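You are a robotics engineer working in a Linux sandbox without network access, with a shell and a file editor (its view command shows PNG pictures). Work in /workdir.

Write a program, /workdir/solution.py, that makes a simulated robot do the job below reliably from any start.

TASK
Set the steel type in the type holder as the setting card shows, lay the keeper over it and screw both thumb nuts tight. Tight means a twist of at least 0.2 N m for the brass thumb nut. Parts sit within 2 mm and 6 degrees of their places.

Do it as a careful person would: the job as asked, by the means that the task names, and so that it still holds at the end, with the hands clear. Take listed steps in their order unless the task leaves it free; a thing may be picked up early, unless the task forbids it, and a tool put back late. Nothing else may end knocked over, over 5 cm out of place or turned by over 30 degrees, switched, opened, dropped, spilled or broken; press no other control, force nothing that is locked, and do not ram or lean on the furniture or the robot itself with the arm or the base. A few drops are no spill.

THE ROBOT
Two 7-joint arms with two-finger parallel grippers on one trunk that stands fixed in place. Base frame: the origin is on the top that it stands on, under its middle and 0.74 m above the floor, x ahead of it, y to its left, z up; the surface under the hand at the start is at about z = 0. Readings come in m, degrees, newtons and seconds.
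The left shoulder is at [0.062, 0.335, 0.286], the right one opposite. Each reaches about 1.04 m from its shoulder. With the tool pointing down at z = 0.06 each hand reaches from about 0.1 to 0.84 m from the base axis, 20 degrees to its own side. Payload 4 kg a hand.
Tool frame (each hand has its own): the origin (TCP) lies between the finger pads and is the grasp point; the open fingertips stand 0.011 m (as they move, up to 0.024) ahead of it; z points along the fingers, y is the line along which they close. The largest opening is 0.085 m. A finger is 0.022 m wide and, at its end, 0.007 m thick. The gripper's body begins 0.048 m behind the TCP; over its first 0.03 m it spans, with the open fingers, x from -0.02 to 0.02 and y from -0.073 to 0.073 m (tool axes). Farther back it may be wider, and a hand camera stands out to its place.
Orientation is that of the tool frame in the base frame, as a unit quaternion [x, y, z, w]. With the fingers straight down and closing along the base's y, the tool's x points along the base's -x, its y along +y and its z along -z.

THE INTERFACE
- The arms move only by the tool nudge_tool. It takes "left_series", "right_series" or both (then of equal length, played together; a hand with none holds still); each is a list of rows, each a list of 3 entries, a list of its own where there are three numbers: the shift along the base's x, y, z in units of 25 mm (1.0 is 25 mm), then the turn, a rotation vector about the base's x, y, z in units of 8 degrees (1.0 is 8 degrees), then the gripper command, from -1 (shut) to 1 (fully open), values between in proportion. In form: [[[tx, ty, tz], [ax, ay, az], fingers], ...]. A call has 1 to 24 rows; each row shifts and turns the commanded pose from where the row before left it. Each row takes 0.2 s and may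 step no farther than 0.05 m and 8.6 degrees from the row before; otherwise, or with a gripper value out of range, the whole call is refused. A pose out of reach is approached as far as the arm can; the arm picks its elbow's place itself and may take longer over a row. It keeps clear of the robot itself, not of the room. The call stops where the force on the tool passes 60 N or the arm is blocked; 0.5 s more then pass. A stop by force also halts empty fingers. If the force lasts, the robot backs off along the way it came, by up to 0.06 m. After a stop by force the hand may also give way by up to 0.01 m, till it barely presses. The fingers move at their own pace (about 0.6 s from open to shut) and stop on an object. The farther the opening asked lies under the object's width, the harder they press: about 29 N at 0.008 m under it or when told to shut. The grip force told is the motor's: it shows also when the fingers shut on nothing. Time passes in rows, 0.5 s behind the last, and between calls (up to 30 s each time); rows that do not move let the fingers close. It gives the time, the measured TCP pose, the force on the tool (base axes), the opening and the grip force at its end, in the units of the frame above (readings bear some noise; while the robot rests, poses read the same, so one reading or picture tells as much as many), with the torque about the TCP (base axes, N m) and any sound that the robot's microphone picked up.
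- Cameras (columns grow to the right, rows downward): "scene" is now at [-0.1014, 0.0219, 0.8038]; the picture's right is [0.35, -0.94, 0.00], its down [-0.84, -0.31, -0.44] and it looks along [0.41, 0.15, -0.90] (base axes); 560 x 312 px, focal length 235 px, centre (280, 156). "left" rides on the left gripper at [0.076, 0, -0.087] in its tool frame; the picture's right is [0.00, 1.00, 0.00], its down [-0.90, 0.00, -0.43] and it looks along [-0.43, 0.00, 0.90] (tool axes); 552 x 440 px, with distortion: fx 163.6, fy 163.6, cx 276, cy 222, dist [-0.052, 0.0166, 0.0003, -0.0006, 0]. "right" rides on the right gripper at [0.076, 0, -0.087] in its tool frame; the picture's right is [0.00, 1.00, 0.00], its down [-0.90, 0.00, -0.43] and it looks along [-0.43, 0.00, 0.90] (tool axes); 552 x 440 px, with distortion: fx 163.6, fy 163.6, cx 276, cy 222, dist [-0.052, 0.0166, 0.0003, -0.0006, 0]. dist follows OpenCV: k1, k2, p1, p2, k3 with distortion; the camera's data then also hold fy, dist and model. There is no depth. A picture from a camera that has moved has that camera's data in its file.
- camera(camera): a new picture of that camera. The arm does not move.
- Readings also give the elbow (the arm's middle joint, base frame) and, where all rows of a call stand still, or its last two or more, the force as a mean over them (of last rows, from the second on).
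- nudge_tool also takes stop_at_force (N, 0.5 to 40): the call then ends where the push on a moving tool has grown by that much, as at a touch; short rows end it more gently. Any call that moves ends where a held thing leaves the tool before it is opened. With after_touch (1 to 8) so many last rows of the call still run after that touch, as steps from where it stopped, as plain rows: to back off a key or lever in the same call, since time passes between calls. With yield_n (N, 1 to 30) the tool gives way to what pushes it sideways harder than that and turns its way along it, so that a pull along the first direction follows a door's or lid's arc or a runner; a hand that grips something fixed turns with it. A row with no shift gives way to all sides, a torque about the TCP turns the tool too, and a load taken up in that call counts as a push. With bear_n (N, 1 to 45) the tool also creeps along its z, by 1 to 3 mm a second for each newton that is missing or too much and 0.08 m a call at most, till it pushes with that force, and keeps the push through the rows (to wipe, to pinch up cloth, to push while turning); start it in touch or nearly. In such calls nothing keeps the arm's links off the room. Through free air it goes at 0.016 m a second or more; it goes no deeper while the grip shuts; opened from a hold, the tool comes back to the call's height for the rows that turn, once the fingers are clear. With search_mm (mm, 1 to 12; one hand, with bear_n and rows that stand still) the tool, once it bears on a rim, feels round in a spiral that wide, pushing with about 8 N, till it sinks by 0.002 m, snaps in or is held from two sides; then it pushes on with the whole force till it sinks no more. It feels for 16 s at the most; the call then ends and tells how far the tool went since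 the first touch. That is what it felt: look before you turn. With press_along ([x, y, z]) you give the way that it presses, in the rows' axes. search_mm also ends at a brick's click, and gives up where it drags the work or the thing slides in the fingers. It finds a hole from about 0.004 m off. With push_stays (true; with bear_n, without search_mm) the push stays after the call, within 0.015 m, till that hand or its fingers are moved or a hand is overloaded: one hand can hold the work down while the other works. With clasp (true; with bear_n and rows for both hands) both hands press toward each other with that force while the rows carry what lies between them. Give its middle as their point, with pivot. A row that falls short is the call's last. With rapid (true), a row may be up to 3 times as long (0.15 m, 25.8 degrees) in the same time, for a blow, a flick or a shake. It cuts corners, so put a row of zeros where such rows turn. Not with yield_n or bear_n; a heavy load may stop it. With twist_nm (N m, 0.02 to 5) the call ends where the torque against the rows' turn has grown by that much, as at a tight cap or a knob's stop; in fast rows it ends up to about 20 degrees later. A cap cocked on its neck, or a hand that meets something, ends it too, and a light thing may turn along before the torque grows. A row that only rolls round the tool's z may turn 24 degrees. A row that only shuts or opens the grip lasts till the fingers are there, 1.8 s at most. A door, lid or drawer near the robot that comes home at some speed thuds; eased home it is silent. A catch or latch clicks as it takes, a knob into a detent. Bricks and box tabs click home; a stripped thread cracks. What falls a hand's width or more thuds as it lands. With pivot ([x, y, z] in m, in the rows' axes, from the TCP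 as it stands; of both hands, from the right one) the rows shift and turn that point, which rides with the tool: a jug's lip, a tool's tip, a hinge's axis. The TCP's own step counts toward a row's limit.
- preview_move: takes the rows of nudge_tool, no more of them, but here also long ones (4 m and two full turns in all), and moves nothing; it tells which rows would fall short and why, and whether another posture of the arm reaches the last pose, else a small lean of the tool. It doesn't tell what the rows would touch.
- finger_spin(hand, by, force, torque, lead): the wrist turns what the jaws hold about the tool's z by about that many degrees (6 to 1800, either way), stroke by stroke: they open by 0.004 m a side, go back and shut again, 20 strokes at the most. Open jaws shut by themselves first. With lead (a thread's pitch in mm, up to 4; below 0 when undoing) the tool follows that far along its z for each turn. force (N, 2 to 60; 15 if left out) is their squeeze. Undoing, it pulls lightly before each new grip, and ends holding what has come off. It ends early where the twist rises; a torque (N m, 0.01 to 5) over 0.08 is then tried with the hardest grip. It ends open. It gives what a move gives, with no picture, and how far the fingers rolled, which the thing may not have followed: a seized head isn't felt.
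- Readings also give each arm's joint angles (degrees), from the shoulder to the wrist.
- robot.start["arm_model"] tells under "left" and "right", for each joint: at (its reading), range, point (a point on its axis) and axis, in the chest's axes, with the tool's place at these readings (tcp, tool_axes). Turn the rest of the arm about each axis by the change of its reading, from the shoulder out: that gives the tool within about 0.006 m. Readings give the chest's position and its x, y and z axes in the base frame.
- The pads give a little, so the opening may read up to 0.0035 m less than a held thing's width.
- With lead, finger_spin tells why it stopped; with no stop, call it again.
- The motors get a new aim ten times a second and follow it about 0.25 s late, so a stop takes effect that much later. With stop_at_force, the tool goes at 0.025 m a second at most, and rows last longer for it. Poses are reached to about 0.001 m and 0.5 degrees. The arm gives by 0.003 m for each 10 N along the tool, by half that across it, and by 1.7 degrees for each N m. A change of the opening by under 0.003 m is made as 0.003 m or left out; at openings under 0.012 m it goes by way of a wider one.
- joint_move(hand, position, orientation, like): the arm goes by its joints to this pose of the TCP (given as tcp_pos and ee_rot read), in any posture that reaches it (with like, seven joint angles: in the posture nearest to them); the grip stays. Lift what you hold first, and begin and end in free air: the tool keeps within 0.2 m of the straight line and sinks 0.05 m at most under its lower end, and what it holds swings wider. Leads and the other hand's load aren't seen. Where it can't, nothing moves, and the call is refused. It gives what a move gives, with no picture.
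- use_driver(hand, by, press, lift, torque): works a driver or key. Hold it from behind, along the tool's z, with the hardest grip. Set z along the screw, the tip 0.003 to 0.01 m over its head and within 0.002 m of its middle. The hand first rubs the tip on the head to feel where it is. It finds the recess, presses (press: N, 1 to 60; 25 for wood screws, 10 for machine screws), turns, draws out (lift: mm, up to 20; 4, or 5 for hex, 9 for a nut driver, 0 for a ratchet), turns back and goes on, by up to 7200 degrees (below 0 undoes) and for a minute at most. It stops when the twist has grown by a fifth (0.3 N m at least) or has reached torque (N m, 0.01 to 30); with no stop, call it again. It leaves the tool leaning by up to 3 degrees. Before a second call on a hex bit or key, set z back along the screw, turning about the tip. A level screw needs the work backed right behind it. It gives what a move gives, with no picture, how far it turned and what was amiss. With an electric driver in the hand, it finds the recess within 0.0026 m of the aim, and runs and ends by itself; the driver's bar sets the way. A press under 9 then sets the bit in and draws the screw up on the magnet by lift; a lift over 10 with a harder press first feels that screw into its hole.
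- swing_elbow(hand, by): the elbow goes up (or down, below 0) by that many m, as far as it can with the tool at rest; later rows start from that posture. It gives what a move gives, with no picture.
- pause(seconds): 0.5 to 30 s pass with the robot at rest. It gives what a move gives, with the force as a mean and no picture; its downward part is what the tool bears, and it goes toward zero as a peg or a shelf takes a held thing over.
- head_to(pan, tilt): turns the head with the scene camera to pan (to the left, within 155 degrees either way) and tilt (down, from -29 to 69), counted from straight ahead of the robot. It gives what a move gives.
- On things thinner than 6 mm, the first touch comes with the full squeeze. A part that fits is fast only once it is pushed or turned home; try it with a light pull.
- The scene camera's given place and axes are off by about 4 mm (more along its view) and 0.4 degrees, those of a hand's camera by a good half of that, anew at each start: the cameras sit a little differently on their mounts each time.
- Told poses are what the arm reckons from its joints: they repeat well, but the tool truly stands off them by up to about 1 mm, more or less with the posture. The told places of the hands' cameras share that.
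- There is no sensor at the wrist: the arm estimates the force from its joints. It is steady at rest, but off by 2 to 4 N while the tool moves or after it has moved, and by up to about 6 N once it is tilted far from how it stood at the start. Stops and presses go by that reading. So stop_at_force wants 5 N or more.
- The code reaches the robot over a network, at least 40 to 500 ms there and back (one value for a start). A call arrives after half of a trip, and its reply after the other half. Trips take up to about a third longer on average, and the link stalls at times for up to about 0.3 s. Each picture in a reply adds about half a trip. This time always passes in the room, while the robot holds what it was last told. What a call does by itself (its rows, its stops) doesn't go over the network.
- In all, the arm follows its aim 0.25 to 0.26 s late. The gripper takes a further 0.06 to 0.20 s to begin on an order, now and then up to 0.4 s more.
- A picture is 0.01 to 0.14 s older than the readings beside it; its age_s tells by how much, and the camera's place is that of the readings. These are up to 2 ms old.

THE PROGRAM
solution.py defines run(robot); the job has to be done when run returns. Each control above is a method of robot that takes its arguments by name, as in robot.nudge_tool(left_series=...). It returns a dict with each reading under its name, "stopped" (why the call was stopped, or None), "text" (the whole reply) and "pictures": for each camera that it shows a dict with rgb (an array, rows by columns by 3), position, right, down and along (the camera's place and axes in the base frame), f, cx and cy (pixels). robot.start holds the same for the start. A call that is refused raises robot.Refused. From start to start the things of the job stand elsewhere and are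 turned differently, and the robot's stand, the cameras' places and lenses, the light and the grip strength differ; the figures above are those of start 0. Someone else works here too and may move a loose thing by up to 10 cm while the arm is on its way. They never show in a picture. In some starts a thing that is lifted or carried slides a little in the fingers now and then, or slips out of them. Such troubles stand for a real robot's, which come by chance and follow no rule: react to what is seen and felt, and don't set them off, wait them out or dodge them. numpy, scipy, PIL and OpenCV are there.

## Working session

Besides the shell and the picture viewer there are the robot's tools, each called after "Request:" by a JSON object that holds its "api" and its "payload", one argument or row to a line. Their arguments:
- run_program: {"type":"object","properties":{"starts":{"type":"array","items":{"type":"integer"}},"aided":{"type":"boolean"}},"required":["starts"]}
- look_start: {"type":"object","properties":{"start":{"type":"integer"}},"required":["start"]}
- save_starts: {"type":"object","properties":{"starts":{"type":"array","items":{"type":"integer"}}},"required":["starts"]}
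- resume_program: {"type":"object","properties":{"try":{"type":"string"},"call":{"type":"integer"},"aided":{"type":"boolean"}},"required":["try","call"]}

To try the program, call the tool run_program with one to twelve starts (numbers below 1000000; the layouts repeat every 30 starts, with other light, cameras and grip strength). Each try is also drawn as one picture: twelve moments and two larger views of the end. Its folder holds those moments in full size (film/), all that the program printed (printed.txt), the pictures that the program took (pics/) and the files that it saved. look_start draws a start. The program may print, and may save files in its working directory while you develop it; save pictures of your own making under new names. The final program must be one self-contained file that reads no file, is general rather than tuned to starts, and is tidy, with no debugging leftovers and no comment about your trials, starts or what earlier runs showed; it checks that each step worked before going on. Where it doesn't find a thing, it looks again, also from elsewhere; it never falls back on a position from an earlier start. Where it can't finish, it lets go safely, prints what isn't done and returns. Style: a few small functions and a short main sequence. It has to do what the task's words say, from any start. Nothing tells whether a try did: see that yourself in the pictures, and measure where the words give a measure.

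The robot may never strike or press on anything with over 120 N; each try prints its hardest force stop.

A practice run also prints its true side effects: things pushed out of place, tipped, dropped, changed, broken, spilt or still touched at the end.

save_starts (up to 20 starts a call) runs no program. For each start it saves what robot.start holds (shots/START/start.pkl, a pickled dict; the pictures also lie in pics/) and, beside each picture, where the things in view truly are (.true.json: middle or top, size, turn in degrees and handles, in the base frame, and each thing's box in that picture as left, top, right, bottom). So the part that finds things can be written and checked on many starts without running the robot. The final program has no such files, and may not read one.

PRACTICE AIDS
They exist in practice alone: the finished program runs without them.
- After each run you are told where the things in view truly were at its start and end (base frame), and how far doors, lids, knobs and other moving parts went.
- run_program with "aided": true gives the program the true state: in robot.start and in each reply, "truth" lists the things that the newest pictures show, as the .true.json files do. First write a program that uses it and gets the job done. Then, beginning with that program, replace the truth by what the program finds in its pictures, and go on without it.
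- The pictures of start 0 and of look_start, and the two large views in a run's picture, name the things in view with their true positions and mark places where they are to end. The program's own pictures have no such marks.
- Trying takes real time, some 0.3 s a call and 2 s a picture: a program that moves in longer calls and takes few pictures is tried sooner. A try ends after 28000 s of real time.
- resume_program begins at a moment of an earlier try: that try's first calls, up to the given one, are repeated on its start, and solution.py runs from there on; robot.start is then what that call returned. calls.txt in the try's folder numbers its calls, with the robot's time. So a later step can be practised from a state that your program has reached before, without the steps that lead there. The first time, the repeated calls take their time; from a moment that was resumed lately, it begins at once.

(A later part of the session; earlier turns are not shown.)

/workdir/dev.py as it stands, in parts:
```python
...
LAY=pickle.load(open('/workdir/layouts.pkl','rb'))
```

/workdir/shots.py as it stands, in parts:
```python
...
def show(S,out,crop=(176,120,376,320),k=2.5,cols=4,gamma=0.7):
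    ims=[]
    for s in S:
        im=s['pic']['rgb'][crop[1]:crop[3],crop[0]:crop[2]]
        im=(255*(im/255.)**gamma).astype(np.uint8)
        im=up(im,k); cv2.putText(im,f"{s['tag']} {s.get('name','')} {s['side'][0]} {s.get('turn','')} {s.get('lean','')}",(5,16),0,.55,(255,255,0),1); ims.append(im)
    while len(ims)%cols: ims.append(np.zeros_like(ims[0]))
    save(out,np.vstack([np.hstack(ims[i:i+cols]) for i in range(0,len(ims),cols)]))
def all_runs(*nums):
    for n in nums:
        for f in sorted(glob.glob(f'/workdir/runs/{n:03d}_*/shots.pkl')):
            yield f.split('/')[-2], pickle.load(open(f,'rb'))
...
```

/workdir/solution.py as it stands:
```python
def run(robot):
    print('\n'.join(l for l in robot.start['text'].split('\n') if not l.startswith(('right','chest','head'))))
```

```bash
cd /workdir; cat src/camera.py; echo ------; cat src/truth2.py
```

```text
# ---------------------------------------------------------------- cameras

def frame(place, axes=np.eye(3)):
    """A 4 x 4 pose."""
    result = np.eye(4)
    result[:3, :3], result[:3, 3] = axes, place
    return result


def flat_frame(x, y, z=0.0, yaw=0.0):
    return frame([x, y, z], spin(yaw))


def moved(pose, by):
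    """The pose shifted (m) and turned (rotation vector, degrees) in its own axes."""
    return pose @ frame(by[:3], Rotation.from_rotvec(by[3:6], degrees=True).as_matrix())


def place_points(pose, points):
    return np.asarray(points, float) @ pose[:3, :3].T + pose[:3, 3]


def heading(pose):
    return np.degrees(np.arctan2(pose[1, 0], pose[0, 0]))


def lattice(width, depth, cell):
    """Points on a plane, as rows from back to front and columns from left to right."""
    u = (np.arange(round(width / cell)) - (round(width / cell) - 1) / 2) * cell
    v = (np.arange(round(depth / cell)) - (round(depth / cell) - 1) / 2) * -cell
    return np.stack(np.broadcast_arrays(u[None], v[:, None], 0.0), -1)


class Lens:
    """What has been learnt about one hand camera: its mounting error and how it shows the mat."""

    def __init__(self):
        self.mount = np.zeros(6)
        self.mat = None


class View:
    """One picture of a hand camera."""

    def __init__(self, picture, lens, opening):
        self.lens, self.opening, self.data = lens, opening, picture
        self.told = frame(picture["position"], np.array([picture[k] for k in ("right", "down", "along")]).T)
        rgb = picture["rgb"].astype(np.float32)
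        if lens.mat is None:
            pixels = rgb[:220].reshape(-1, 3) + 4
            greenness = pixels[:, 1] / pixels[:, 0]
            green = pixels[greenness > np.percentile(greenness, 60)]
            lens.mat = np.median(green / green[:, 1:2], axis=0)
        self.rgb = rgb / lens.mat
        red, green, blue = np.moveaxis(self.rgb, -1, 0)
        self.light, self.warm, self.yellow = rgb.mean(-1), red - green, green - blue
        self.dark = -self.light

    @property
    def origin(self):
        return moved(self.told, self.lens.mount)[:3, 3]

    def project(self, points, mount=None):
        pose = moved(self.told, self.lens.mount if mount is None else mount)
        x, y, z = np.moveaxis((points - pose[:3, 3]) @ pose[:3, :3], -1, 0)
        return to_pixels(self.data, x, y, z)

    def shows(self, pixels):
        """Whether pixels lie in the picture and are not hidden by the gripper."""
        return in_picture(self.data, pixels, self.opening)

    def sample(self, channel, pixels):
        pixels = np.asarray(pixels, np.float32)
        rows = pixels.reshape(len(pixels), -1, 2)
        values = cv2.remap(getattr(self, channel), rows, None, cv2.INTER_CUBIC, borderMode=cv2.BORDER_REPLICATE)
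        return values.reshape(pixels.shape[:-1] + values.shape[2:])

    def rectify(self, channel, pose, width, depth, cell):
        """The picture as it lies on the xy plane of a pose, and where that plane is seen."""
        pixels = self.project(place_points(pose, lattice(width, depth, cell)))
        return self.sample(channel, pixels), self.shows(pixels)


def to_pixels(camera, x, y, z):
    z = np.maximum(z, 0.3 * np.hypot(x, y) + 1e-6)
    x, y = x / z, y / z
    k1, k2, p1, p2, k3 = camera["dist"]
    r = x * x + y * y
    scale = 1 + r * (k1 + r * (k2 + r * k3))
    return np.stack([camera["cx"] + camera["f"] * (x * scale + 2 * p1 * x * y + p2 * (r + 2 * x * x)),
                     camera["cy"] + camera["fy"] * (y * scale + p1 * (r + 2 * y * y) + 2 * p2 * x * y)], -1)


def in_picture(camera, pixels, opening):
    height, width = camera["rgb"].shape[:2]
    column, row = pixels[..., 0], pixels[..., 1]
    across, ahead = abs(column - camera["cx"]) / camera["f"], (row - camera["cy"]) / camera["f"]
    gap = opening / 0.246
    free = (ahead < 0.075 + 0.55 * np.maximum(across - gap - 0.09, 0)) | ((across < gap - 0.04) & (ahead < 0.55))
    return free & (column > 4) & (column < width - 5) & (row > 4) & (row < height - 5)


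# An outline is an array of rows: a point on an edge, and the direction out of the thing there.

def rectangle(width, depth, z, spacing=0.004, corner=0.003):
    rows = []
    for size, half, way in ((width, depth / 2, [0, 1, 0]), (depth, width / 2, [1, 0, 0])):
        steps = np.linspace(-size / 2 + corner, size / 2 - corner, max(3, int(size / spacing)))
        for out in (np.array(way), -np.array(way)):
            rows += [np.r_[out * half + np.cross(UP, out) * s + z * UP, out] for s in steps]
    return np.array(rows)


def circle(radius, z, x=0.0, hole=False, count=28):
    out = np.array([spin(angle)[:, 0] for angle in np.arange(count) * 360 / count])
    return np.c_[out * radius + [x, 0, z], -out if hole else out]


def find_edges(view, channel, outline, pose, reach, hidden_sides):
    """For the outline's points in view: the points, their edge's pixel and its normal."""
    points, out = place_points(pose, outline[:, :3]), outline[:, 3:] @ pose[:3, :3].T
    pixels = view.project(points)
    keep = view.shows(pixels)
    if hidden_sides:
        keep &= np.sum(unit(view.origin - points) * out, axis=1) < 0.12
    if not keep.any():
        return keep, np.zeros((0, 2)), np.zeros((0, 2)), np.zeros(0)
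    points, out, pixels = points[keep], out[keep], pixels[keep]
    run = unit(view.project(points + 0.001 * np.cross(pose[:3, 2], out)) - pixels)
    normal = run[:, ::-1] * [1, -1]
    normal *= np.sign(np.sum(normal * (view.project(points + 0.001 * out) - pixels), axis=1))[:, None]
    steps = np.arange(-reach - 3, reach + 3.1, 0.25)
    line = pixels[:, None] + steps[:, None] * normal[:, None]
    profile = sum(view.sample(channel, line + side * run[:, None]) for side in (-1, 0, 1)) / 3
    fall = -gaussian_filter1d(profile, 3.5, axis=1, order=1)[:, 11:-11]
    best = fall[:, 1:-1].argmax(1) + 1
    before, peak, after = (fall[np.arange(len(fall)), best + k] for k in (-1, 0, 1))
    crest = (peak > before) & (peak >= after) & (peak > 0.35)
    offset = steps[best + 11] + 0.125 * (after - before) / np.maximum(2 * peak - before - after, 1e-6)
    strength = np.where(crest, np.minimum(peak / (0.6 * np.percentile(peak, 70) + 1e-6), 1), 0) ** 2
    return keep, pixels + np.clip(offset, -reach, reach)[:, None] * normal, normal, strength


def align(views, channel, outline, pose, spread, reach=5.0, hidden_sides=True, calibrate=False):
    """Move a pose till its outline lies on the pictures' edges; returns it and the share that fits.

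    spread tells how far the pose may be off in its own six freedoms. With calibrate, the
    camera's mounting error is found as well.
    """
    spread = np.r_[spread, MOUNT_SPREAD if calibrate else []]
    free = np.flatnonzero(spread)
    change = np.zeros(len(spread))
    change[6:] = views[0].lens.mount if calibrate else []
    for width in (reach, reach / 2, 2.0, 1.5):
        found = [find_edges(view, channel, outline, moved(pose, change), width, hidden_sides) for view in views]
        strength = np.concatenate([edges[3] for edges in found])
        if np.count_nonzero(strength) < 6:
            return pose, 0.0

        def misses(trial):
            points = place_points(moved(pose, trial), outline[:, :3])
            return np.concatenate([
                np.sum((view.project(points[keep], trial[6:] if calibrate else None) - pixels) * normal, axis=1)
                for view, (keep, pixels, normal, _) in zip(views, found)])

        miss = misses(change)
        slopes = np.array([misses(change + 0.01 * spread * np.eye(len(spread))[i]) - miss for i in free]).T * 100
        step = np.zeros(len(free))
        for scale in (width, width / 2, width / 4, width / 4):
            weight = strength / (1 + ((miss + slopes @ step) / scale) ** 2) ** 2
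            step = -np.linalg.solve(slopes.T * weight @ slopes + np.eye(len(free)),
                                    slopes.T @ (weight * miss) + change[free] / spread[free])
        change[free] += step * spread[free]
        if calibrate:
            views[0].lens.mount = change[6:].copy()
    return moved(pose, change), float(np.mean((abs(misses(change)) < 0.7) & (strength > 0.1)))


MOUNT_SPREAD = [0.002] * 3 + [0.2] * 3
------
import pickle, time
np.set_printoptions(precision=4, suppress=True, linewidth=200)
T0 = time.time()
LOG = []
def say(*a): LOG.append(' '.join(str(x) for x in a))
def log(arm, tag):
    r = arm.reply
    say(f"[{r['clock']:.0f}s {time.time()-T0:.0f}] {tag} {arm.side[0]} {arm.pose} err {np.round((arm.read('tcp_pos')-arm.aim[0])*1000,1)} F {arm.read('ft_force')} w {arm.read('width')} q {np.round(arm.read('joint angles')).astype(int)} {(r['stopped'] or '')[:60]}")
SHOTS = []
KNOWN = []
def learn(truth):
    for t in truth or []:
        same = [k for k in KNOWN if k['name'] == t['name']]
        same = [k for k in same if np.linalg.norm(np.array(k['centre']) - t['centre']) < .13]
        if same: min(same, key=lambda k: np.linalg.norm(np.array(k['centre']) - t['centre'])).update(t)
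        else: KNOWN.append(dict(t))
def shot(arm, tag, **info):
    r = arm.picture()
    SHOTS.append(dict(tag=tag, side=arm.side, pic=r['pictures'][arm.side], tcp=arm.read('tcp_pos'), rot=arm.read('ee_rot'), width=float(arm.read('width')), q=arm.read('joint angles'), truth=r.get('truth'), **info))
    return r.get('truth', [])
def near(truth, p, key):
    c = [t for t in truth if key in t['name']]
    if not c: return None
    return min(c, key=lambda t: np.linalg.norm(np.array(t['centre']) - p))
def rel(t, p):
    if t is None: return None
    return t['name'], np.round((np.array(t['centre']) - p) * 1000, 1), t['yaw'], t['tilt']
def measured(arm): return arm.read('tcp_pos'), Rotation.from_quat(arm.read('ee_rot')).as_matrix()
def carried(arm, off):
    p, R = measured(arm); return p + R @ off

def type_grip(top, yaw, turn, lean):
    depth, opening = (0.018, 0.017) if turn % 180 == 0 else (0.008, 0.012)
    pose = np.r_[top, yaw + turn, lean]
    axes = tool_axes(pose)
    side = -np.sign(lean)
    flat = spin(yaw + turn)[:, 0] * -1
    corner = top - depth * UP + flat * side * 0.007 if lean else top - depth * UP
    pose[:3] = corner - axes[:, 2] * tip_ahead(opening) - axes[:, 0] * side * 0.011
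    return pose

def options(arms, top, yaw, seat, seat_yaw):
    out = []
    for arm in arms:
        for turn in (0, 90, 180, 270):
            for lean in range(-36, 37, 4):
                a, b = type_grip(top, yaw, turn, lean), type_grip(seat, seat_yaw, turn, lean)
                ps = np.array([a, raised(a, .055), b, raised(b, .05)])
                m = arm.margin(ps)
                if m > 0:
                    roll = abs(arm.wrist_joints(ps)[1]).max()
                    out.append((abs(lean) + 18 * (turn % 180 > 0) + 400 * max(0, .012 - m) + .15 * max(0, roll - 100), arm, turn, lean, m))
    return sorted(out, key=lambda o: o[0])

def board_points(cards):
    pts = []
    for _, x, y, yaw in cards:
        u, t = np.meshgrid(np.arange(-.21, .211, .01), np.arange(0, .266, .01))
        pts.append(np.stack([u, t * .505 - .0965, t], -1).reshape(-1, 3) @ spin(yaw).T + [x, y, 0])
    return cKDTree(np.vstack(pts)) if pts else None

def descend(arm, off, goal, heights, tag):
    errs = []
    for h in heights + [heights[-1]] * 3:
        miss = goal - carried(arm, off)
        errs.append(np.round(miss[:2] * 1000, 1).tolist())
        if len(errs) > len(heights) and np.linalg.norm(miss[:2]) < .0005: break
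        arm.go(arm.pose + np.r_[miss[:2] * (.5 if len(errs) > 1 else .8), miss[2] + h, 0, 0], .008)
    else: errs.append(np.round((goal - carried(arm, off))[:2] * 1000, 1).tolist())
    say('   servo', tag, errs)

def fallen(arm, n, key, when, top):
    print('FELL', n, when, arm.reply['clock'], arm.pose, (arm.reply['stopped'] or '')[:50], 'from', top, {k: v for k, v in arm.reply.items() if 'sound' in k})
    arm.set_opening(.085); arm.rise_to(.11)
    t = near(shot(arm, 'fallen', name=n), arm.pose[:3] * [1, 1, 0], key); print('   ', t)

def run(robot):
    try: main(robot)
    finally:
        pickle.dump(SHOTS, open('shots.pkl', 'wb')); open('log.txt', 'w').write('\n'.join(LOG))

NAMES = {'K': 'letter k', '7': 'seven', '3': 'three', '5': 'five', '2': 'two', '-': 'dash', '4': 'four', 'L': 'letter l', 'P': 'letter p'}
def main(robot):
    key = min(LAYOUTS, key=lambda k: np.abs(np.array(LAYOUTS[k]['start']) - np.r_[robot.start['left_tcp_pos'], robot.start['right_tcp_pos']]).sum())
    L = LAYOUTS[key]; say('layout', key)
    arms = [Arm(robot, s) for s in ('left', 'right')]
    cards = {c[0]: c for c in L['cards']}
    for arm in arms:
        arm.rise_to(.34, .04); arm.boards = board_points(cards.values())
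    for arm in arms:
        arm.travel(arm.park_pose()); pass
    for arm in arms:
        arm.travel(np.array([.33, .13 * arm.sign, .33, 0, 0])); log(arm, 'survey')
        for t in shot(arm, 'survey'):
            if 'card' in t['name'] or 'leaflet' in t['name']: cards[t['name']] = (t['name'], *t['centre'][:2], t['yaw'])
        for a in arms: a.boards = board_points(cards.values())
        c = cards.get('setting card')
        for yaw in (0, 20, -20, 40, -40) if c else ():
            centre = spin(c[3]) @ [0, -.04, .11] + [c[1], c[2], 0]
            pose = np.r_[0, 0, 0, c[3] + 90 + yaw, 30]
            pose[:3] = centre - .28 * (spin(pose[3]) @ [.707, 0, -.707]) - tool_axes(pose) @ [.076, 0, -.087]
            if arm.margin(pose) > 0 and arm.route(arm.pose, pose) is not None:
                arm.travel(pose); log(arm, 'card'); shot(arm, 'card'); break
        arm.travel(arm.park_pose())
    say('cards', list(cards.values()))
    hx, hy = L['holder']
    TY = {}
    for b, names in (('A', {'2': (-32, 30), 'P': (32, 30), '7a': (-48, -30), '-': (16, -30), 'K': (48, -30)}), ('B', {'7b': (-32, 30), '4': (32, 30), '3': (-16, -30), '5': (16, -30), 'L': (48, -30)})):
        x, y, yaw = L[b]
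        for n, (u, v) in names.items(): TY[n] = (spin(yaw) @ [u / 1000, v / 1000, .044] + [x, y, 0], yaw)
    line = ['K', '7a', '3', '5', '2', '-', '7b', '4', 'L', 'P']
    jobs = []
    for i, n in enumerate(line):
        seat = np.array([hx, hy + .072 - .016 * i, .046])
        o = options(arms, *TY[n], seat, -90)
        if not o: print('no option', n); continue
        jobs.append((o[0][1].side, n, seat, o))
    jobs.sort(key=lambda j: j[0])
    state = dict(busy=None)
    def use(arm):
        busy = state['busy']
        if arm is not busy:
            if busy: busy.rise_to(.1); busy.travel(busy.park_pose())
            state['busy'] = arm; arm.opening = FULL_OPENING; arm.travel(arm.ready_pose()); arm.elbow_up(); log(arm, 'ready'); shot(arm, 'ready')
    for _, n, seat, opts in jobs:
      for attempt in range(2):
        top, yaw = TY[n]
        if attempt: opts = options(arms, top, yaw, seat, -90)
        for cost, arm, turn, lean, m in opts[:8]:
            use(arm)
            a, b = type_grip(top, yaw, turn, lean), type_grip(seat, -90, turn, lean)
            arm.opening = .032 if turn % 180 == 0 else .021
            w1, w2 = arm.route(arm.pose, raised(a, .055)), arm.route(raised(a, .055), raised(b, .05))
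            if w1 is None or w2 is None: say('  no route', n, turn, lean); continue
            if arm.in_reach(np.vstack([w1[::3], [raised(a, .055), a, raised(a, .055)], w2[::3], [raised(b, .05), b]])): break
            say('  preview says no', n, arm.side, turn, lean, m)
        say('==', n, arm.side, turn, lean, round(m * 1000))
        info = dict(name=n, turn=turn, lean=lean, top=top, yaw=yaw, seat=seat)
        arm.go(w1); arm.go(raised(a, .03), .0125); t = near(shot(arm, 'look', **info), top - .019 * UP, NAMES[n[0]])
        if t is not None and np.linalg.norm(t['centre'] - top + .019 * UP) > .003:
            print('MOVED', n, rel(t, top - .019 * UP), arm.reply['clock']); TY[n] = np.array(t['centre']) + .019 * UP, t['yaw']; arm.rise_to(a[2] + .055); continue
        off = tool_axes(a).T @ (top - .019 * UP - a[:3])
        descend(arm, off, top - .019 * UP, [.02, .008, 0], 'pick'); log(arm, 'down')
        w = arm.set_opening(0); p, R = measured(arm); off = R.T @ (top - .019 * UP - p); off[1] = 0
        if not arm.play(arm.rows(raised(arm.pose, .055), .02)): fallen(arm, n, NAMES[n[0]], 'lift', top); break
        t = near(shot(arm, 'lifted', **info), carried(arm, off), NAMES[n[0]]); say('   w', w, 'lifted', rel(t, carried(arm, off)), arm.reply['stopped'])
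        if not arm.play(arm.rows(w2, .045)): fallen(arm, n, NAMES[n[0]], 'carry', top); break
        t = near(shot(arm, 'above', **info), carried(arm, off), NAMES[n[0]]); say('   above', rel(t, carried(arm, off)), arm.read('width'))
        if t is None or np.linalg.norm(t['centre'] - carried(arm, off)) > .002 or t['tilt'] > 3:
            print('SLID', n, turn, lean, rel(t, carried(arm, off)), arm.read('width'), arm.reply['clock'])
            if arm.read('width') < .005: break
            if t: p, R = measured(arm); off = R.T @ (t['centre'] - p)
        foot = off + tool_axes(b).T @ (-.019 * UP); goal = seat - .038 * UP
        descend(arm, foot, goal, [.03, .023, .017], 'place')
        ok = arm.feel(raised(arm.pose, -.0085), force=8); log(arm, f'in {ok}'); say('   foot', np.round((carried(arm, foot) - goal) * 1000, 1))
        arm.set_opening(.027 if turn % 180 == 0 else .021); arm.rise_to(b[2] + .05)
        t = near(shot(arm, 'placed', **info), seat - .019 * UP, NAMES[n[0]]); say('   placed', rel(t, seat - .019 * UP))
        if t and np.linalg.norm(t['centre'] - seat + .019 * UP) > .002: print('BAD', n, rel(t, seat - .019 * UP))
        break

    def flat_job(what, place, yaw, goal, goal_yaw, turns, zgrip, zend, opening):
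        opts = []
        for arm in arms:
            for turn, turn2 in turns:
                a, b = np.r_[place[:2], zgrip, yaw + turn, 0], np.r_[goal, zend, goal_yaw + turn2, 0]
                ps = np.array([a, raised(a, .07), b, raised(b, .04)])
                opts.append((min(arm.margin(ps), .03) - abs(arm.wrist_joints(ps)[1]).max() * .0002, arm.margin(ps), arm, a, b))
        _, m, arm, a, b = max(opts, key=lambda o: o[0] + (o[1] > 0))
        say('==', what, arm.side, a, b, m)
        if m < 0: print('no option', what); return
        use(arm); arm.opening = opening; arm.rise_to(.1)
        arm.travel(raised(a, .07)); t = near(shot(arm, 'look', name=what), place, what)
        if t is not None and np.linalg.norm(t['centre'][:2] - place[:2]) > .003:
            print('MOVED', what, rel(t, place), arm.reply['clock']); return flat_job(what, np.array(t['centre']), t['yaw'] if what == 'keeper' else 0, goal, goal_yaw, turns, zgrip, zend, opening)
        descend(arm, np.zeros(3), a[:3], [.03, .012, 0], 'pick'); w = arm.set_opening(0); p, R = measured(arm); off = R.T @ (place - p); off[1] = 0
        if not arm.play(arm.rows(raised(arm.pose, .11 - arm.pose[2]), .02)): return fallen(arm, what, what, 'lift', place)
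        t = near(shot(arm, 'lifted', name=what), carried(arm, off), what); say('   w', w, 'lifted', rel(t, carried(arm, off)))
        if not arm.play(arm.rows(arm.route(arm.pose, np.r_[b[:2], .11, b[3:]]), .045)): return fallen(arm, what, what, 'carry', place)
        t = near(shot(arm, 'above', name=what), carried(arm, off), what); say('   above', rel(t, carried(arm, off)), arm.read('width'))
        if t is None or np.linalg.norm(t['centre'] - carried(arm, off)) > .002 or t['tilt'] > 3:
            print('SLID', what, rel(t, carried(arm, off)), arm.read('width'), arm.reply['clock'])
            if arm.read('width') < .005: return
        descend(arm, off, np.r_[goal, .056 if what == 'keeper' else .062], [.02, .01, .003], 'place'); shot(arm, 'hover', name=what)
        ok = arm.feel(raised(arm.pose, -.03 if what == 'keeper' else -.015)); log(arm, f'in {ok}')
        if what == 'nut':
            arm.reply = robot.finger_spin(hand=arm.side, by=170, force=15, torque=.3, lead=1.25); arm.resync(); arm.opening = .05; log(arm, 'spun')
        else: arm.set_opening(.05)
        arm.rise_to(.12); t = near(shot(arm, 'placed', name=what), np.r_[goal, .04], what); say('   placed', rel(t, np.r_[goal, .04]))
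    k = L['keeper']
    flat_job('keeper', np.array([k[0], k[1], .0205]), k[2], [hx, hy], -90, [(a, b) for a in (0, 180) for b in (0, 180)], .036, .055, .06)
    for nut, s in zip(sorted(L['nuts'], key=lambda n: -n[1]), (-1, 1)):
        flat_job('nut', np.array([*nut[:2], .008]), 0, [hx, hy + .105 * s], 0, [(a, b) for a in range(0, 360, 30) for b in range(0, 360, 30)], .027, .07, .05)
    busy = state['busy']; busy.opening = FULL_OPENING; busy.travel(busy.ready_pose()); shot(busy, 'end')
```

```bash
cd /workdir; cat dev.py shots.py tools.py build_truth.sh py; echo -----; cat src/collect.py; ls runs; nproc
```

```text
import sys, pickle, numpy as np
sys.path.insert(0,'/workdir')
from shots import *
np.set_printoptions(precision=2,suppress=True,linewidth=220)
def use(*names):
    g={}
    exec(''.join(open(f'/workdir/src/{n}.py').read() for n in names),g)
    return g
LAY=pickle.load(open('/workdir/layouts.pkl','rb'))
import pickle, glob, cv2, numpy as np
from tools import *
def shots(run):
    return pickle.load(open(glob.glob(f'/workdir/runs/{run:03d}_*/shots.pkl')[0],'rb'))
def show(S,out,crop=(176,120,376,320),k=2.5,cols=4,gamma=0.7):
    ims=[]
    for s in S:
        im=s['pic']['rgb'][crop[1]:crop[3],crop[0]:crop[2]]
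        im=(255*(im/255.)**gamma).astype(np.uint8)
        im=up(im,k); cv2.putText(im,f"{s['tag']} {s.get('name','')} {s['side'][0]} {s.get('turn','')} {s.get('lean','')}",(5,16),0,.55,(255,255,0),1); ims.append(im)
    while len(ims)%cols: ims.append(np.zeros_like(ims[0]))
    save(out,np.vstack([np.hstack(ims[i:i+cols]) for i in range(0,len(ims),cols)]))
def all_runs(*nums):
    for n in nums:
        for f in sorted(glob.glob(f'/workdir/runs/{n:03d}_*/shots.pkl')):
            yield f.split('/')[-2], pickle.load(open(f,'rb'))
def cam_axes(p): return np.array([p['right'],p['down'],p['along']]).T
import cv2, numpy as np, pickle, json
def load(s): return pickle.load(open(f'/workdir/shots/{s}/start.pkl','rb'))
def up(im,k): return cv2.resize(im,None,fx=k,fy=k,interpolation=cv2.INTER_CUBIC)
def save(n,im): cv2.imwrite(n,im[...,::-1] if im.ndim==3 else im)
def rd(n): return cv2.imread(n)[...,::-1].copy()
def sheet(files,out,k=1.5,cols=2,crop=None,flip=True):
    ims=[]
    for f in files:
        im=rd(f) if isinstance(f,str) else f
        if crop: im=im[crop[1]:crop[3],crop[0]:crop[2]]
        if flip: im=im[::-1,::-1]
        im=up(np.ascontiguousarray(im),k)
        if isinstance(f,str): cv2.putText(im,f.split('/')[-1][:-4],(5,16),0,.5,(255,255,0),1)
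        ims.append(im)
    while len(ims)%cols: ims.append(np.zeros_like(ims[0]))
    save(out,np.vstack([np.hstack(ims[i:i+cols]) for i in range(0,len(ims),cols)]))
def pic(path):
    c=json.load(open(path[:-4]+'.json')); c={k:(np.array(v) if isinstance(v,list) else v) for k,v in c.items()}; c['rgb']=rd(path); return c
def project(c,P):
    d=np.asarray(P,float)-c['position']; z=d@c['along']; x=d@c['right']/z; y=d@c['down']/z
    k1,k2,p1,p2,k3=c.get('dist',np.zeros(5)); r=x*x+y*y; s=1+r*(k1+r*(k2+r*k3))
    return np.stack([c['f']*(x*s+2*p1*x*y+p2*(r+2*x*x))+c['cx'],c.get('fy',c['f'])*(y*s+p1*(r+2*y*y)+2*p2*x*y)+c['cy']],-1)
def ortho(c,cx,cy,z,w,h,res=.0002,yaw=0):
    u,v=np.meshgrid((np.arange(int(w/res))+.5)*res-w/2,(np.arange(int(h/res))+.5)*res-h/2)
    a=np.radians(yaw); X=-v;Y=-u
    P=np.stack([cx+X*np.cos(a)-Y*np.sin(a),cy+X*np.sin(a)+Y*np.cos(a),z+0*u],-1)
    m=project(c,P).astype(np.float32)
    im=cv2.remap(c['rgb'],m[...,0],m[...,1],cv2.INTER_CUBIC)
    return im
def grid(im,res,step=.01):
    im=im.copy();h,w=im.shape[:2]
    for i in range(-40,41):
        x=int(round(w/2+i*step/res));y=int(round(h/2+i*step/res))
        if 0<=x<w: im[::6,x]=(255,0,0) if i else (255,255,0)
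        if 0<=y<h: im[y,::6]=(255,0,0) if i else (255,255,0)
    return im
#!/bin/bash
cd /workdir
python3 - "$@" <<'PY'
import pickle, sys, numpy as np
L=pickle.load(open('layouts.pkl','rb'))
def clean(v):
    if isinstance(v,dict): return {k:clean(x) for k,x in v.items()}
    if isinstance(v,(list,tuple,np.ndarray)): return [clean(x) for x in v]
    if isinstance(v,(np.floating,float)): return round(float(v),4)
    return v
open('solution.py','w').write(open('src/motion.py').read()+'\nLAYOUTS = '+repr(clean(L))+'\n'+''.join(open(f).read() for f in sys.argv[1:]))
PY
#!/bin/bash
cd /workdir; PYTHONPATH=/workdir:$PYTHONPATH OMP_NUM_THREADS=1 OPENBLAS_NUM_THREADS=1 exec python3 "$@"
-----
import pickle
SHOTS = []
def shot(arm, tag, **info):
    arm.reply = arm.robot.pause(seconds=.5)
    r = arm.robot.camera(camera=arm.side)
    SHOTS.append(dict(tag=tag, side=arm.side, pic=r['pictures'][arm.side], tcp=arm.read('tcp_pos'), rot=arm.read('ee_rot'), width=float(arm.read('width')), q=arm.read('joint angles'), truth=r.get('truth'), pose=arm.pose, **info))
    return r.get('truth', [])
def board_points(cards):
    pts = []
    for _, x, y, yaw in cards:
        u, t = np.meshgrid(np.arange(-.21, .211, .01), np.arange(0, .266, .01))
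        pts.append(np.stack([u, t * .505 - .0965, t], -1).reshape(-1, 3) @ spin(yaw).T + [x, y, 0])
    return cKDTree(np.vstack(pts)) if pts else None
def run(robot):
    try: main(robot)
    except Trouble as t: print(t)
    finally: pickle.dump(SHOTS, open('shots.pkl', 'wb'))
def corners(x, y, yaw, w, d, z): return place_points(flat_frame(x, y, z, yaw), [[a * w / 2, b * d / 2, 0] for a in (-1, 1) for b in (-1, 1)])
def visit(arm, pose, tag, **info):
    if arm.margin(pose) > 0 and arm.route(arm.pose, pose) is not None:
        arm.travel(pose); shot(arm, tag, **info); return True
def main(robot):
    key = min(LAYOUTS, key=lambda k: np.abs(np.array(LAYOUTS[k]['start']) - np.r_[robot.start['left_tcp_pos'], robot.start['right_tcp_pos']]).sum())
    L = LAYOUTS[key]
    arms = [Arm(robot, s) for s in ('left', 'right')]
    cards = {c[0]: c for c in L['cards']}
    for arm in arms:
        arm.rise_to(.34, .04); arm.boards = board_points(cards.values())
    for arm in arms: arm.travel(arm.park_pose())
    for arm in arms:
        arm.travel(np.array([.33, .13 * arm.sign, .33, 0, 0]))
        for t in shot(arm, 'survey'):
            if 'card' in t['name'] or 'leaflet' in t['name']: cards[t['name']] = (t['name'], *t['centre'][:2], t['yaw'])
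        for a in arms: a.boards = board_points(cards.values())
        visit(arm, arm.from_polar([-40 * arm.sign, .36, .34, 0, 10]), 'survey2')
        arm.travel(arm.park_pose())
    hx, hy = L['holder']
    for arm in arms:
        arm.travel(arm.ready_pose()); arm.elbow_up()
        c = cards.get('setting card')
        if c:
            pts = place_points(flat_frame(c[1], c[2], 0, c[3]), [[u, z * .505 - .0965, z] for u in (-.22, .22) for z in (.05, .16)])
            for pose in arm.viewpoints(pts, spin(c[3]) @ unit(np.array([0, -1, 1.])), .22):
                if visit(arm, pose, 'card', card=c): break
        for b in 'AB':
            for pose in arm.viewpoints(corners(*L[b], .15, .11, .044), UP, .125):
                if visit(arm, pose, 'block', block=L[b]): break
        pts = corners(hx, hy, -90, .265, .07, .022)
        done = []
        for pose in arm.viewpoints(pts, UP, .15):
            if all(abs(wrap(pose[3] - y)) > 40 for y in done): done.append(pose[3]); SH = pose
            else: continue
        poses = []
        for pose in arm.viewpoints(pts, UP, .15):
            if all(abs(wrap(pose[3] - p[3])) > 40 for p in poses): poses.append(pose)
        for pose in sorted(poses, key=lambda p: arm.to_polar(p)[3]): visit(arm, pose, 'holder')
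        for u in (-.072, .072):
            for yaw in (0, 90, 180, 270):
                for lean in (0, -20, 20):
                    if visit(arm, np.array([hx, hy + u, .095, yaw, lean]), 'local', seat=np.array([hx, hy + u, .022])): break
        arm.rise_to(.12)
        for pose in arm.viewpoints(corners(*L['keeper'], .26, .06, .022), UP, .14):
            if visit(arm, pose, 'keeper'): break
        arm.travel(arm.park_pose())
002_start1
004_start0
005_start0
006_start2
007_start0
008_start0
009_start1
009_start3
009_start6
010_start6
011_start10
011_start11
011_start12
011_start13
011_start14
011_start15
011_start16
011_start6
011_start7
011_start8
012_start21
012_start22
012_start24
012_start26
012_start29
012_start4
013_start24
2
```

View /workdir/start0/pics/000_scene.png

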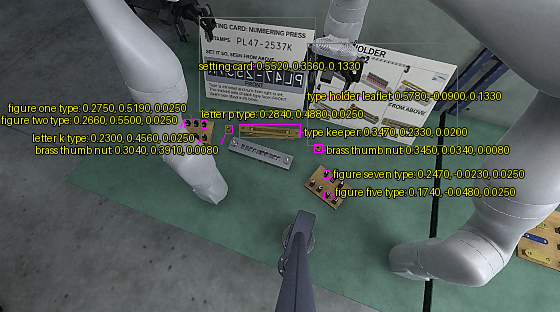

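```bash
cd /workdir; cat > tmp/v1.py <<'E'
from dev import *
ims=[]
for name,S in all_runs(12):
    print(name,[(s['tag'],s['side'][0]) for s in S if s['tag']!='local'])
    for s in S:
        if s['tag'] in('survey','survey2') and name in ('012_start22','012_start4'): ims.append(s)
show(ims,'tmp/a.png',crop=(0,0,552,440),k=0.9,cols=4)
for k in sorted(LAY): print(k,{a:(np.round(np.array(b,dtype=object).astype(float),3).tolist() if a not in('cards',) else [(c[0][:4],)+tuple(np.round(c[1:],2)) for c in b]) for a,b in LAY[k].items() if a!='start'})
E
./py tmp/v1.py | sed 's/np.float64//g'
```

```text
012_start21 [('survey', 'l'), ('survey2', 'l'), ('survey', 'r'), ('survey2', 'r'), ('block', 'l'), ('block', 'l'), ('holder', 'l'), ('holder', 'l'), ('holder', 'l'), ('holder', 'l'), ('holder', 'l'), ('holder', 'l'), ('keeper', 'l')]
012_start22 [('survey', 'l'), ('survey2', 'l'), ('survey', 'r'), ('survey2', 'r'), ('card', 'l'), ('block', 'l'), ('block', 'l'), ('holder', 'l'), ('holder', 'l'), ('holder', 'l'), ('holder', 'l'), ('holder', 'l'), ('holder', 'l'), ('holder', 'l'), ('keeper', 'l'), ('card', 'r'), ('block', 'r'), ('block', 'r'), ('holder', 'r'), ('holder', 'r'), ('holder', 'r'), ('holder', 'r'), ('holder', 'r'), ('holder', 'r'), ('keeper', 'r')]
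012_start24 [('survey', 'l'), ('survey2', 'l'), ('survey', 'r'), ('survey2', 'r'), ('card', 'l'), ('block', 'l'), ('block', 'l'), ('holder', 'l'), ('holder', 'l'), ('holder', 'l'), ('holder', 'l'), ('holder', 'l'), ('keeper', 'l')]
012_start26 [('survey', 'l'), ('survey2', 'l'), ('survey', 'r'), ('survey2', 'r'), ('card', 'l'), ('block', 'l'), ('block', 'l'), ('holder', 'l'), ('holder', 'l'), ('holder', 'l'), ('holder', 'l'), ('holder', 'l'), ('keeper', 'l')]
012_start29 [('survey', 'l'), ('survey2', 'l'), ('survey', 'r'), ('survey2', 'r'), ('block', 'l'), ('block', 'l'), ('holder', 'l'), ('holder', 'l'), ('holder', 'l'), ('holder', 'l'), ('holder', 'l'), ('holder', 'l'), ('keeper', 'l'), ('block', 'r'), ('block', 'r'), ('holder', 'r'), ('holder', 'r'), ('holder', 'r'), ('holder', 'r'), ('holder', 'r'), ('holder', 'r'), ('holder', 'r'), ('keeper', 'r')]
012_start4 [('survey', 'l'), ('survey2', 'l'), ('survey', 'r'), ('survey2', 'r'), ('block', 'l'), ('block', 'l'), ('holder', 'l'), ('holder', 'l'), ('holder', 'l'), ('holder', 'l'), ('holder', 'l'), ('keeper', 'l'), ('block', 'r'), ('block', 'r'), ('holder', 'r'), ('holder', 'r'), ('holder', 'r'), ('holder', 'r'), ('holder', 'r'), ('holder', 'r'), ('holder', 'r'), ('keeper', 'r')]
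0 {'holder': [0.245, 0.23], 'A': [0.246, 0.51, -74.0], 'B': [0.208, -0.043, -110.0], 'keeper': [0.347, 0.233, -76.0], 'nuts': [[0.304, 0.391], [0.345, 0.034]], 'cards': [('sett', (0.55), (0.37), (-80.0)), ('type', (0.58), (-0.09), (-89.0))]}
1 {'holder': [0.245, -0.17], 'A': [0.248, 0.05, -91.0], 'B': [0.238, -0.388, -102.0], 'keeper': [0.375, -0.177, -112.0], 'nuts': [[0.374, 0.056], [0.338, -0.343]], 'cards': [('sett', (0.57), (-0.06), (-94.0)), ('type', (0.54), (-0.54), (-78.0))]}
2 {'holder': [0.245, 0.13], 'A': [0.224, 0.404, -113.0], 'B': [0.223, -0.111, -104.0], 'keeper': [0.341, 0.125, -95.0], 'nuts': [[0.361, 0.332], [0.359, -0.089]], 'cards': [('sett', (0.52), (0.31), (-90.0))]}
3 {'holder': [0.195, -0.22], 'A': [0.149, 0.069, -86.0], 'B': [0.223, -0.509, -88.0], 'keeper': [0.279, -0.194, -79.0], 'nuts': [[0.284, -0.019], [0.321, -0.351]], 'cards': [('type', (0.49), (-0.57), (-98.0)), ('sett', (0.51), (-0.06), (-101.0))]}
4 {'holder': [0.245, 0.13], 'A': [0.24, 0.422, -69.0], 'B': [0.174, -0.107, -105.0], 'keeper': [0.386, 0.159, -87.0], 'nuts': [[0.305, 0.305], [0.379, -0.081]], 'cards': []}
5 {'holder': [0.245, 0.13], 'A': [0.247, 0.364, -74.0], 'B': [0.2, -0.158, -126.0], 'keeper': [0.343, 0.113, -108.0], 'nuts': [[0.352, 0.297], [0.341, -0.048]], 'cards': []}
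6 {'holder': [0.195, 0.13], 'A': [0.194, 0.372, -113.0], 'B': [0.109, -0.122, -86.0], 'keeper': [0.324, 0.15, -111.0], 'nuts': [[0.321, 0.334], [0.372, -0.009]], 'cards': [('sett', (0.52), (0.3), (-93.0))]}
7 {'holder': [0.245, 0.13], 'A': [0.225, 0.418, -87.0], 'B': [0.213, -0.128, -73.0], 'keeper': [0.359, 0.116, -80.0], 'nuts': [[0.303, 0.291], [0.322, -0.093]], 'cards': [('type', (0.51), (-0.09), (-90.0)), ('sett', (0.53), (0.35), (-89.0))]}
8 {'holder': [0.245, 0.13], 'A': [0.217, 0.423, -124.0], 'B': [0.155, -0.109, -85.0], 'keeper': [0.344, 0.131, -88.0], 'nuts': [[0.35, 0.332], [0.394, -0.032]], 'cards': [('sett', (0.51), (0.35), (-95.0))]}
9 {'holder': [0.195, 0.13], 'A': [0.192, 0.373, -115.0], 'B': [0.187, -0.165, -77.0], 'keeper': [0.282, 0.11, -88.0], 'nuts': [[0.315, 0.349], [0.298, -0.099]], 'cards': [('type', (0.51), (-0.2), (-87.0))]}
10 {'holder': [0.245, 0.13], 'A': [0.236, 0.425, -80.0], 'B': [0.237, -0.138, -109.0], 'keeper': [0.338, 0.142, -99.0], 'nuts': [[0.363, 0.311], [0.422, -0.002]], 'cards': [('sett', (0.52), (0.36), (-93.0)), ('type', (0.58), (-0.1), (-84.0))]}
11 {'holder': [0.245, 0.23], 'A': [0.231, 0.519, -106.0], 'B': [0.21, -0.029, -108.0], 'keeper': [0.328, 0.216, -80.0], 'nuts': [[0.289, 0.388], [0.325, 0.03]], 'cards': [('sett', (0.53), (0.35), (-92.0)), ('type', (0.53), (-0.12), (-96.0))]}
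12 {'holder': [0.245, 0.13], 'A': [0.228, 0.397, -55.0], 'B': [0.191, -0.129, -73.0], 'keeper': [0.395, 0.151, -103.0], 'nuts': [[0.305, 0.199], [0.289, -0.115]], 'cards': [('sett', (0.59), (0.33), (-89.0))]}
13 {'holder': [0.245, -0.17], 'A': [0.282, 0.114, -89.0], 'B': [0.271, -0.408, -92.0], 'keeper': [0.364, -0.19, -113.0], 'nuts': [[0.334, -0.031], [0.363, -0.377]], 'cards': [('type', (0.51), (-0.56), (-86.0)), ('sett', (0.56), (-0.04), (-90.0))]}
14 {'holder': [0.245, 0.13], 'A': [0.26, 0.384, -118.0], 'B': [0.168, -0.12, -70.0], 'keeper': [0.39, 0.155, -111.0], 'nuts': [[0.39, 0.341], [0.363, -0.06]], 'cards': [('sett', (0.58), (0.33), (-86.0))]}
15 {'holder': [0.195, 0.13], 'A': [0.204, 0.358, -104.0], 'B': [0.15, -0.153, -81.0], 'keeper': [0.276, 0.125, -86.0], 'nuts': [[0.325, 0.357], [0.334, -0.082]], 'cards': [('sett', (0.49), (0.32), (-86.0)), ('type', (0.53), (-0.12), (-86.0))]}
16 {'holder': [0.245, 0.13], 'A': [0.264, 0.425, -60.0], 'B': [0.168, -0.118, -115.0], 'keeper': [0.342, 0.117, -103.0], 'nuts': [[0.332, 0.279], [0.319, -0.073]], 'cards': [('type', (0.54), (-0.1), (-82.0)), ('sett', (0.51), (0.35), (-90.0))]}
17 {'holder': [0.245, 0.13], 'A': [0.25, 0.36, -76.0], 'B': [0.197, -0.144, -103.0], 'keeper': [0.342, 0.126, -102.0], 'nuts': [[0.413, 0.332], [0.33, -0.055]], 'cards': [('sett', (0.57), (0.32), (-84.0)), ('type', (0.54), (-0.2), (-81.0))]}
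18 {'holder': [0.245, 0.23], 'A': [0.202, 0.465, -96.0], 'B': [0.229, -0.042, -92.0], 'keeper': [0.365, 0.208, -100.0], 'nuts': [[0.373, 0.453], [0.278, 0.068]], 'cards': [('sett', (0.53), (0.34), (-90.0))]}
19 {'holder': [0.245, 0.13], 'A': [0.256, 0.388, -102.0], 'B': [0.156, -0.116, -126.0], 'keeper': [0.353, 0.117, -91.0], 'nuts': [[0.382, 0.316], [0.348, -0.054]], 'cards': []}
20 {'holder': [0.295, 0.18], 'A': [0.228, 0.417, -69.0], 'B': [0.226, -0.098, -73.0], 'keeper': [0.401, 0.176, -90.0], 'nuts': [[0.358, 0.381], [0.356, -0.059]], 'cards': []}
21 {'holder': [0.245, 0.23], 'A': [0.164, 0.514, -79.0], 'B': [0.215, -0.038, -63.0], 'keeper': [0.349, 0.202, -107.0], 'nuts': [[0.296, 0.456], [0.449, 0.119]], 'cards': [('type', (0.53), (-0.16), (-95.0))]}
22 {'holder': [0.245, -0.17], 'A': [0.191, 0.052, -60.0], 'B': [0.251, -0.442, -56.0], 'keeper': [0.379, -0.172, -108.0], 'nuts': [[0.38, 0.035], [0.413, -0.348]], 'cards': [('sett', (0.59), (-0.01), (-94.0)), ('type', (0.56), (-0.5), (-93.0))]}
23 {'holder': [0.245, 0.13], 'A': [0.258, 0.403, -92.0], 'B': [0.131, -0.047, -94.0], 'keeper': [0.333, 0.121, -99.0], 'nuts': [[0.363, 0.327], [0.251, -0.058]], 'cards': [('sett', (0.51), (0.33), (-96.0))]}
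24 {'holder': [0.195, 0.13], 'A': [0.208, 0.417, -120.0], 'B': [0.223, -0.16, -102.0], 'keeper': [0.305, 0.146, -86.0], 'nuts': [[0.309, 0.302], [0.322, -0.051]], 'cards': [('sett', (0.49), (0.26), (-100.0))]}
25 {'holder': [0.295, 0.18], 'A': [0.227, 0.435, -88.0], 'B': [0.22, -0.09, -62.0], 'keeper': [0.397, 0.207, -90.0], 'nuts': [[0.316, 0.439], [0.386, 0.003]], 'cards': [('sett', (0.56), (0.38), (-92.0))]}
26 {'holder': [0.195, 0.13], 'A': [0.194, 0.391, -77.0], 'B': [0.174, -0.102, -62.0], 'keeper': [0.262, 0.176, -90.0], 'nuts': [[0.302, 0.347], [0.35, -0.066]], 'cards': [('sett', (0.5), (0.37), (-75.0))]}
27 {'holder': [0.245, 0.13], 'A': [0.204, 0.352, -100.0], 'B': [0.137, -0.025, -77.0], 'keeper': [0.323, 0.137, -90.0], 'nuts': [[0.347, 0.317], [0.244, -0.131]], 'cards': [('sett', (0.52), (0.3), (-95.0))]}
28 {'holder': [0.295, 0.18], 'A': [0.221, 0.396, -76.0], 'B': [0.207, -0.062, -71.0], 'keeper': [0.395, 0.171, -91.0], 'nuts': [[0.35, 0.401], [0.327, -0.005]], 'cards': [('sett', (0.6), (0.32), (-80.0))]}
29 {'holder': [0.295, 0.18], 'A': [0.195, 0.424, -109.0], 'B': [0.212, -0.057, -129.0], 'keeper': [0.4, 0.208, -90.0], 'nuts': [[0.382, 0.377], [0.416, -0.02]], 'cards': [('type', (0.56), (-0.07), (-91.0))]}
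```

View /workdir/tmp/a.png

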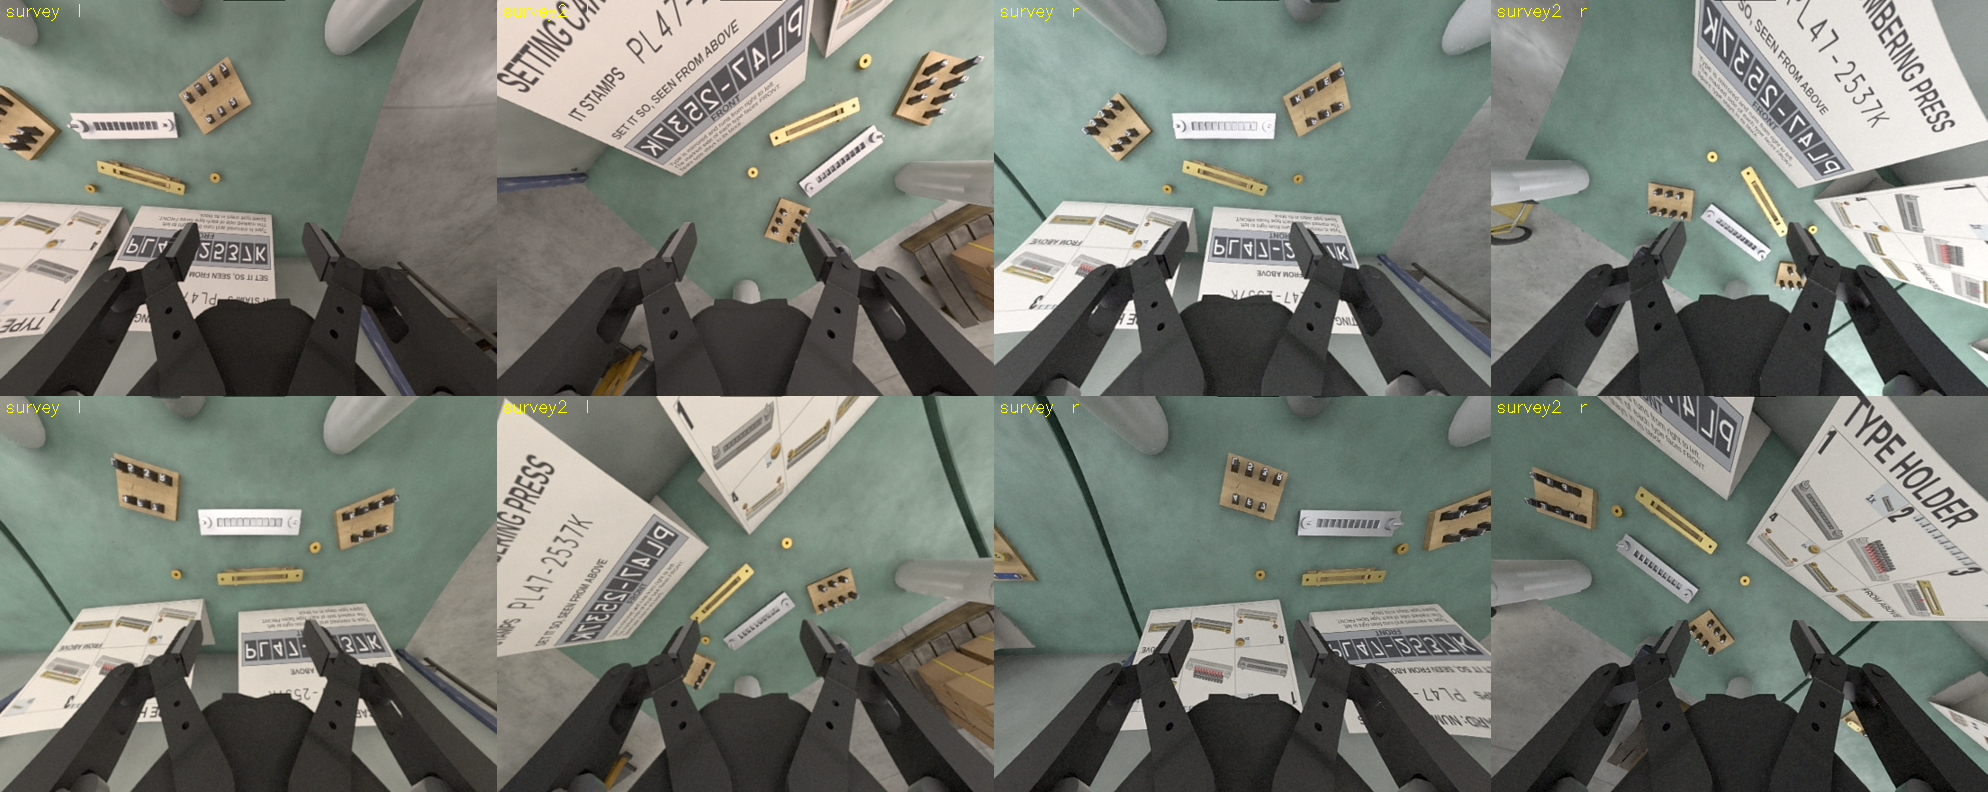

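```bash
cd /workdir; cat > tmp/v2.py <<'E'
from dev import *
ims=[]
for name,S in all_runs(11):
    A=[s for s in S if s['tag']=='above' and 'turn' in s]
    ims+= [A[1],A[-2]] if len(A)>2 else []
show(ims[:20],'tmp/a.png',crop=(226,170,326,290),k=3.8,cols=5)
st=np.array([LAY[k]['start'] for k in LAY]); print(st.min(0),st.max(0))
for i,sg in ((0,1),(3,-1)):
    print(np.sort(np.hypot(st[:,i]-.06,st[:,i+1]-.33*sg)))
E
./py tmp/v2.py
```

```text
[ 0.06 -0.09  0.24  0.37 -0.62  0.24] [0.54 0.75 0.34 0.47 0.08 0.35]
[0.34 0.34 0.35 0.36 0.38 0.38 0.38 0.39 0.4  0.41 0.41 0.41 0.41 0.43 0.43 0.43 0.44 0.44 0.45 0.45 0.45 0.46 0.47 0.47 0.47 0.49 0.49 0.57 0.57 0.62]
[0.37 0.38 0.43 0.44 0.45 0.45 0.46 0.46 0.46 0.46 0.47 0.47 0.47 0.47 0.47 0.47 0.47 0.47 0.48 0.48 0.48 0.48 0.48 0.48 0.48 0.49 0.49 0.5  0.5  0.57]
```

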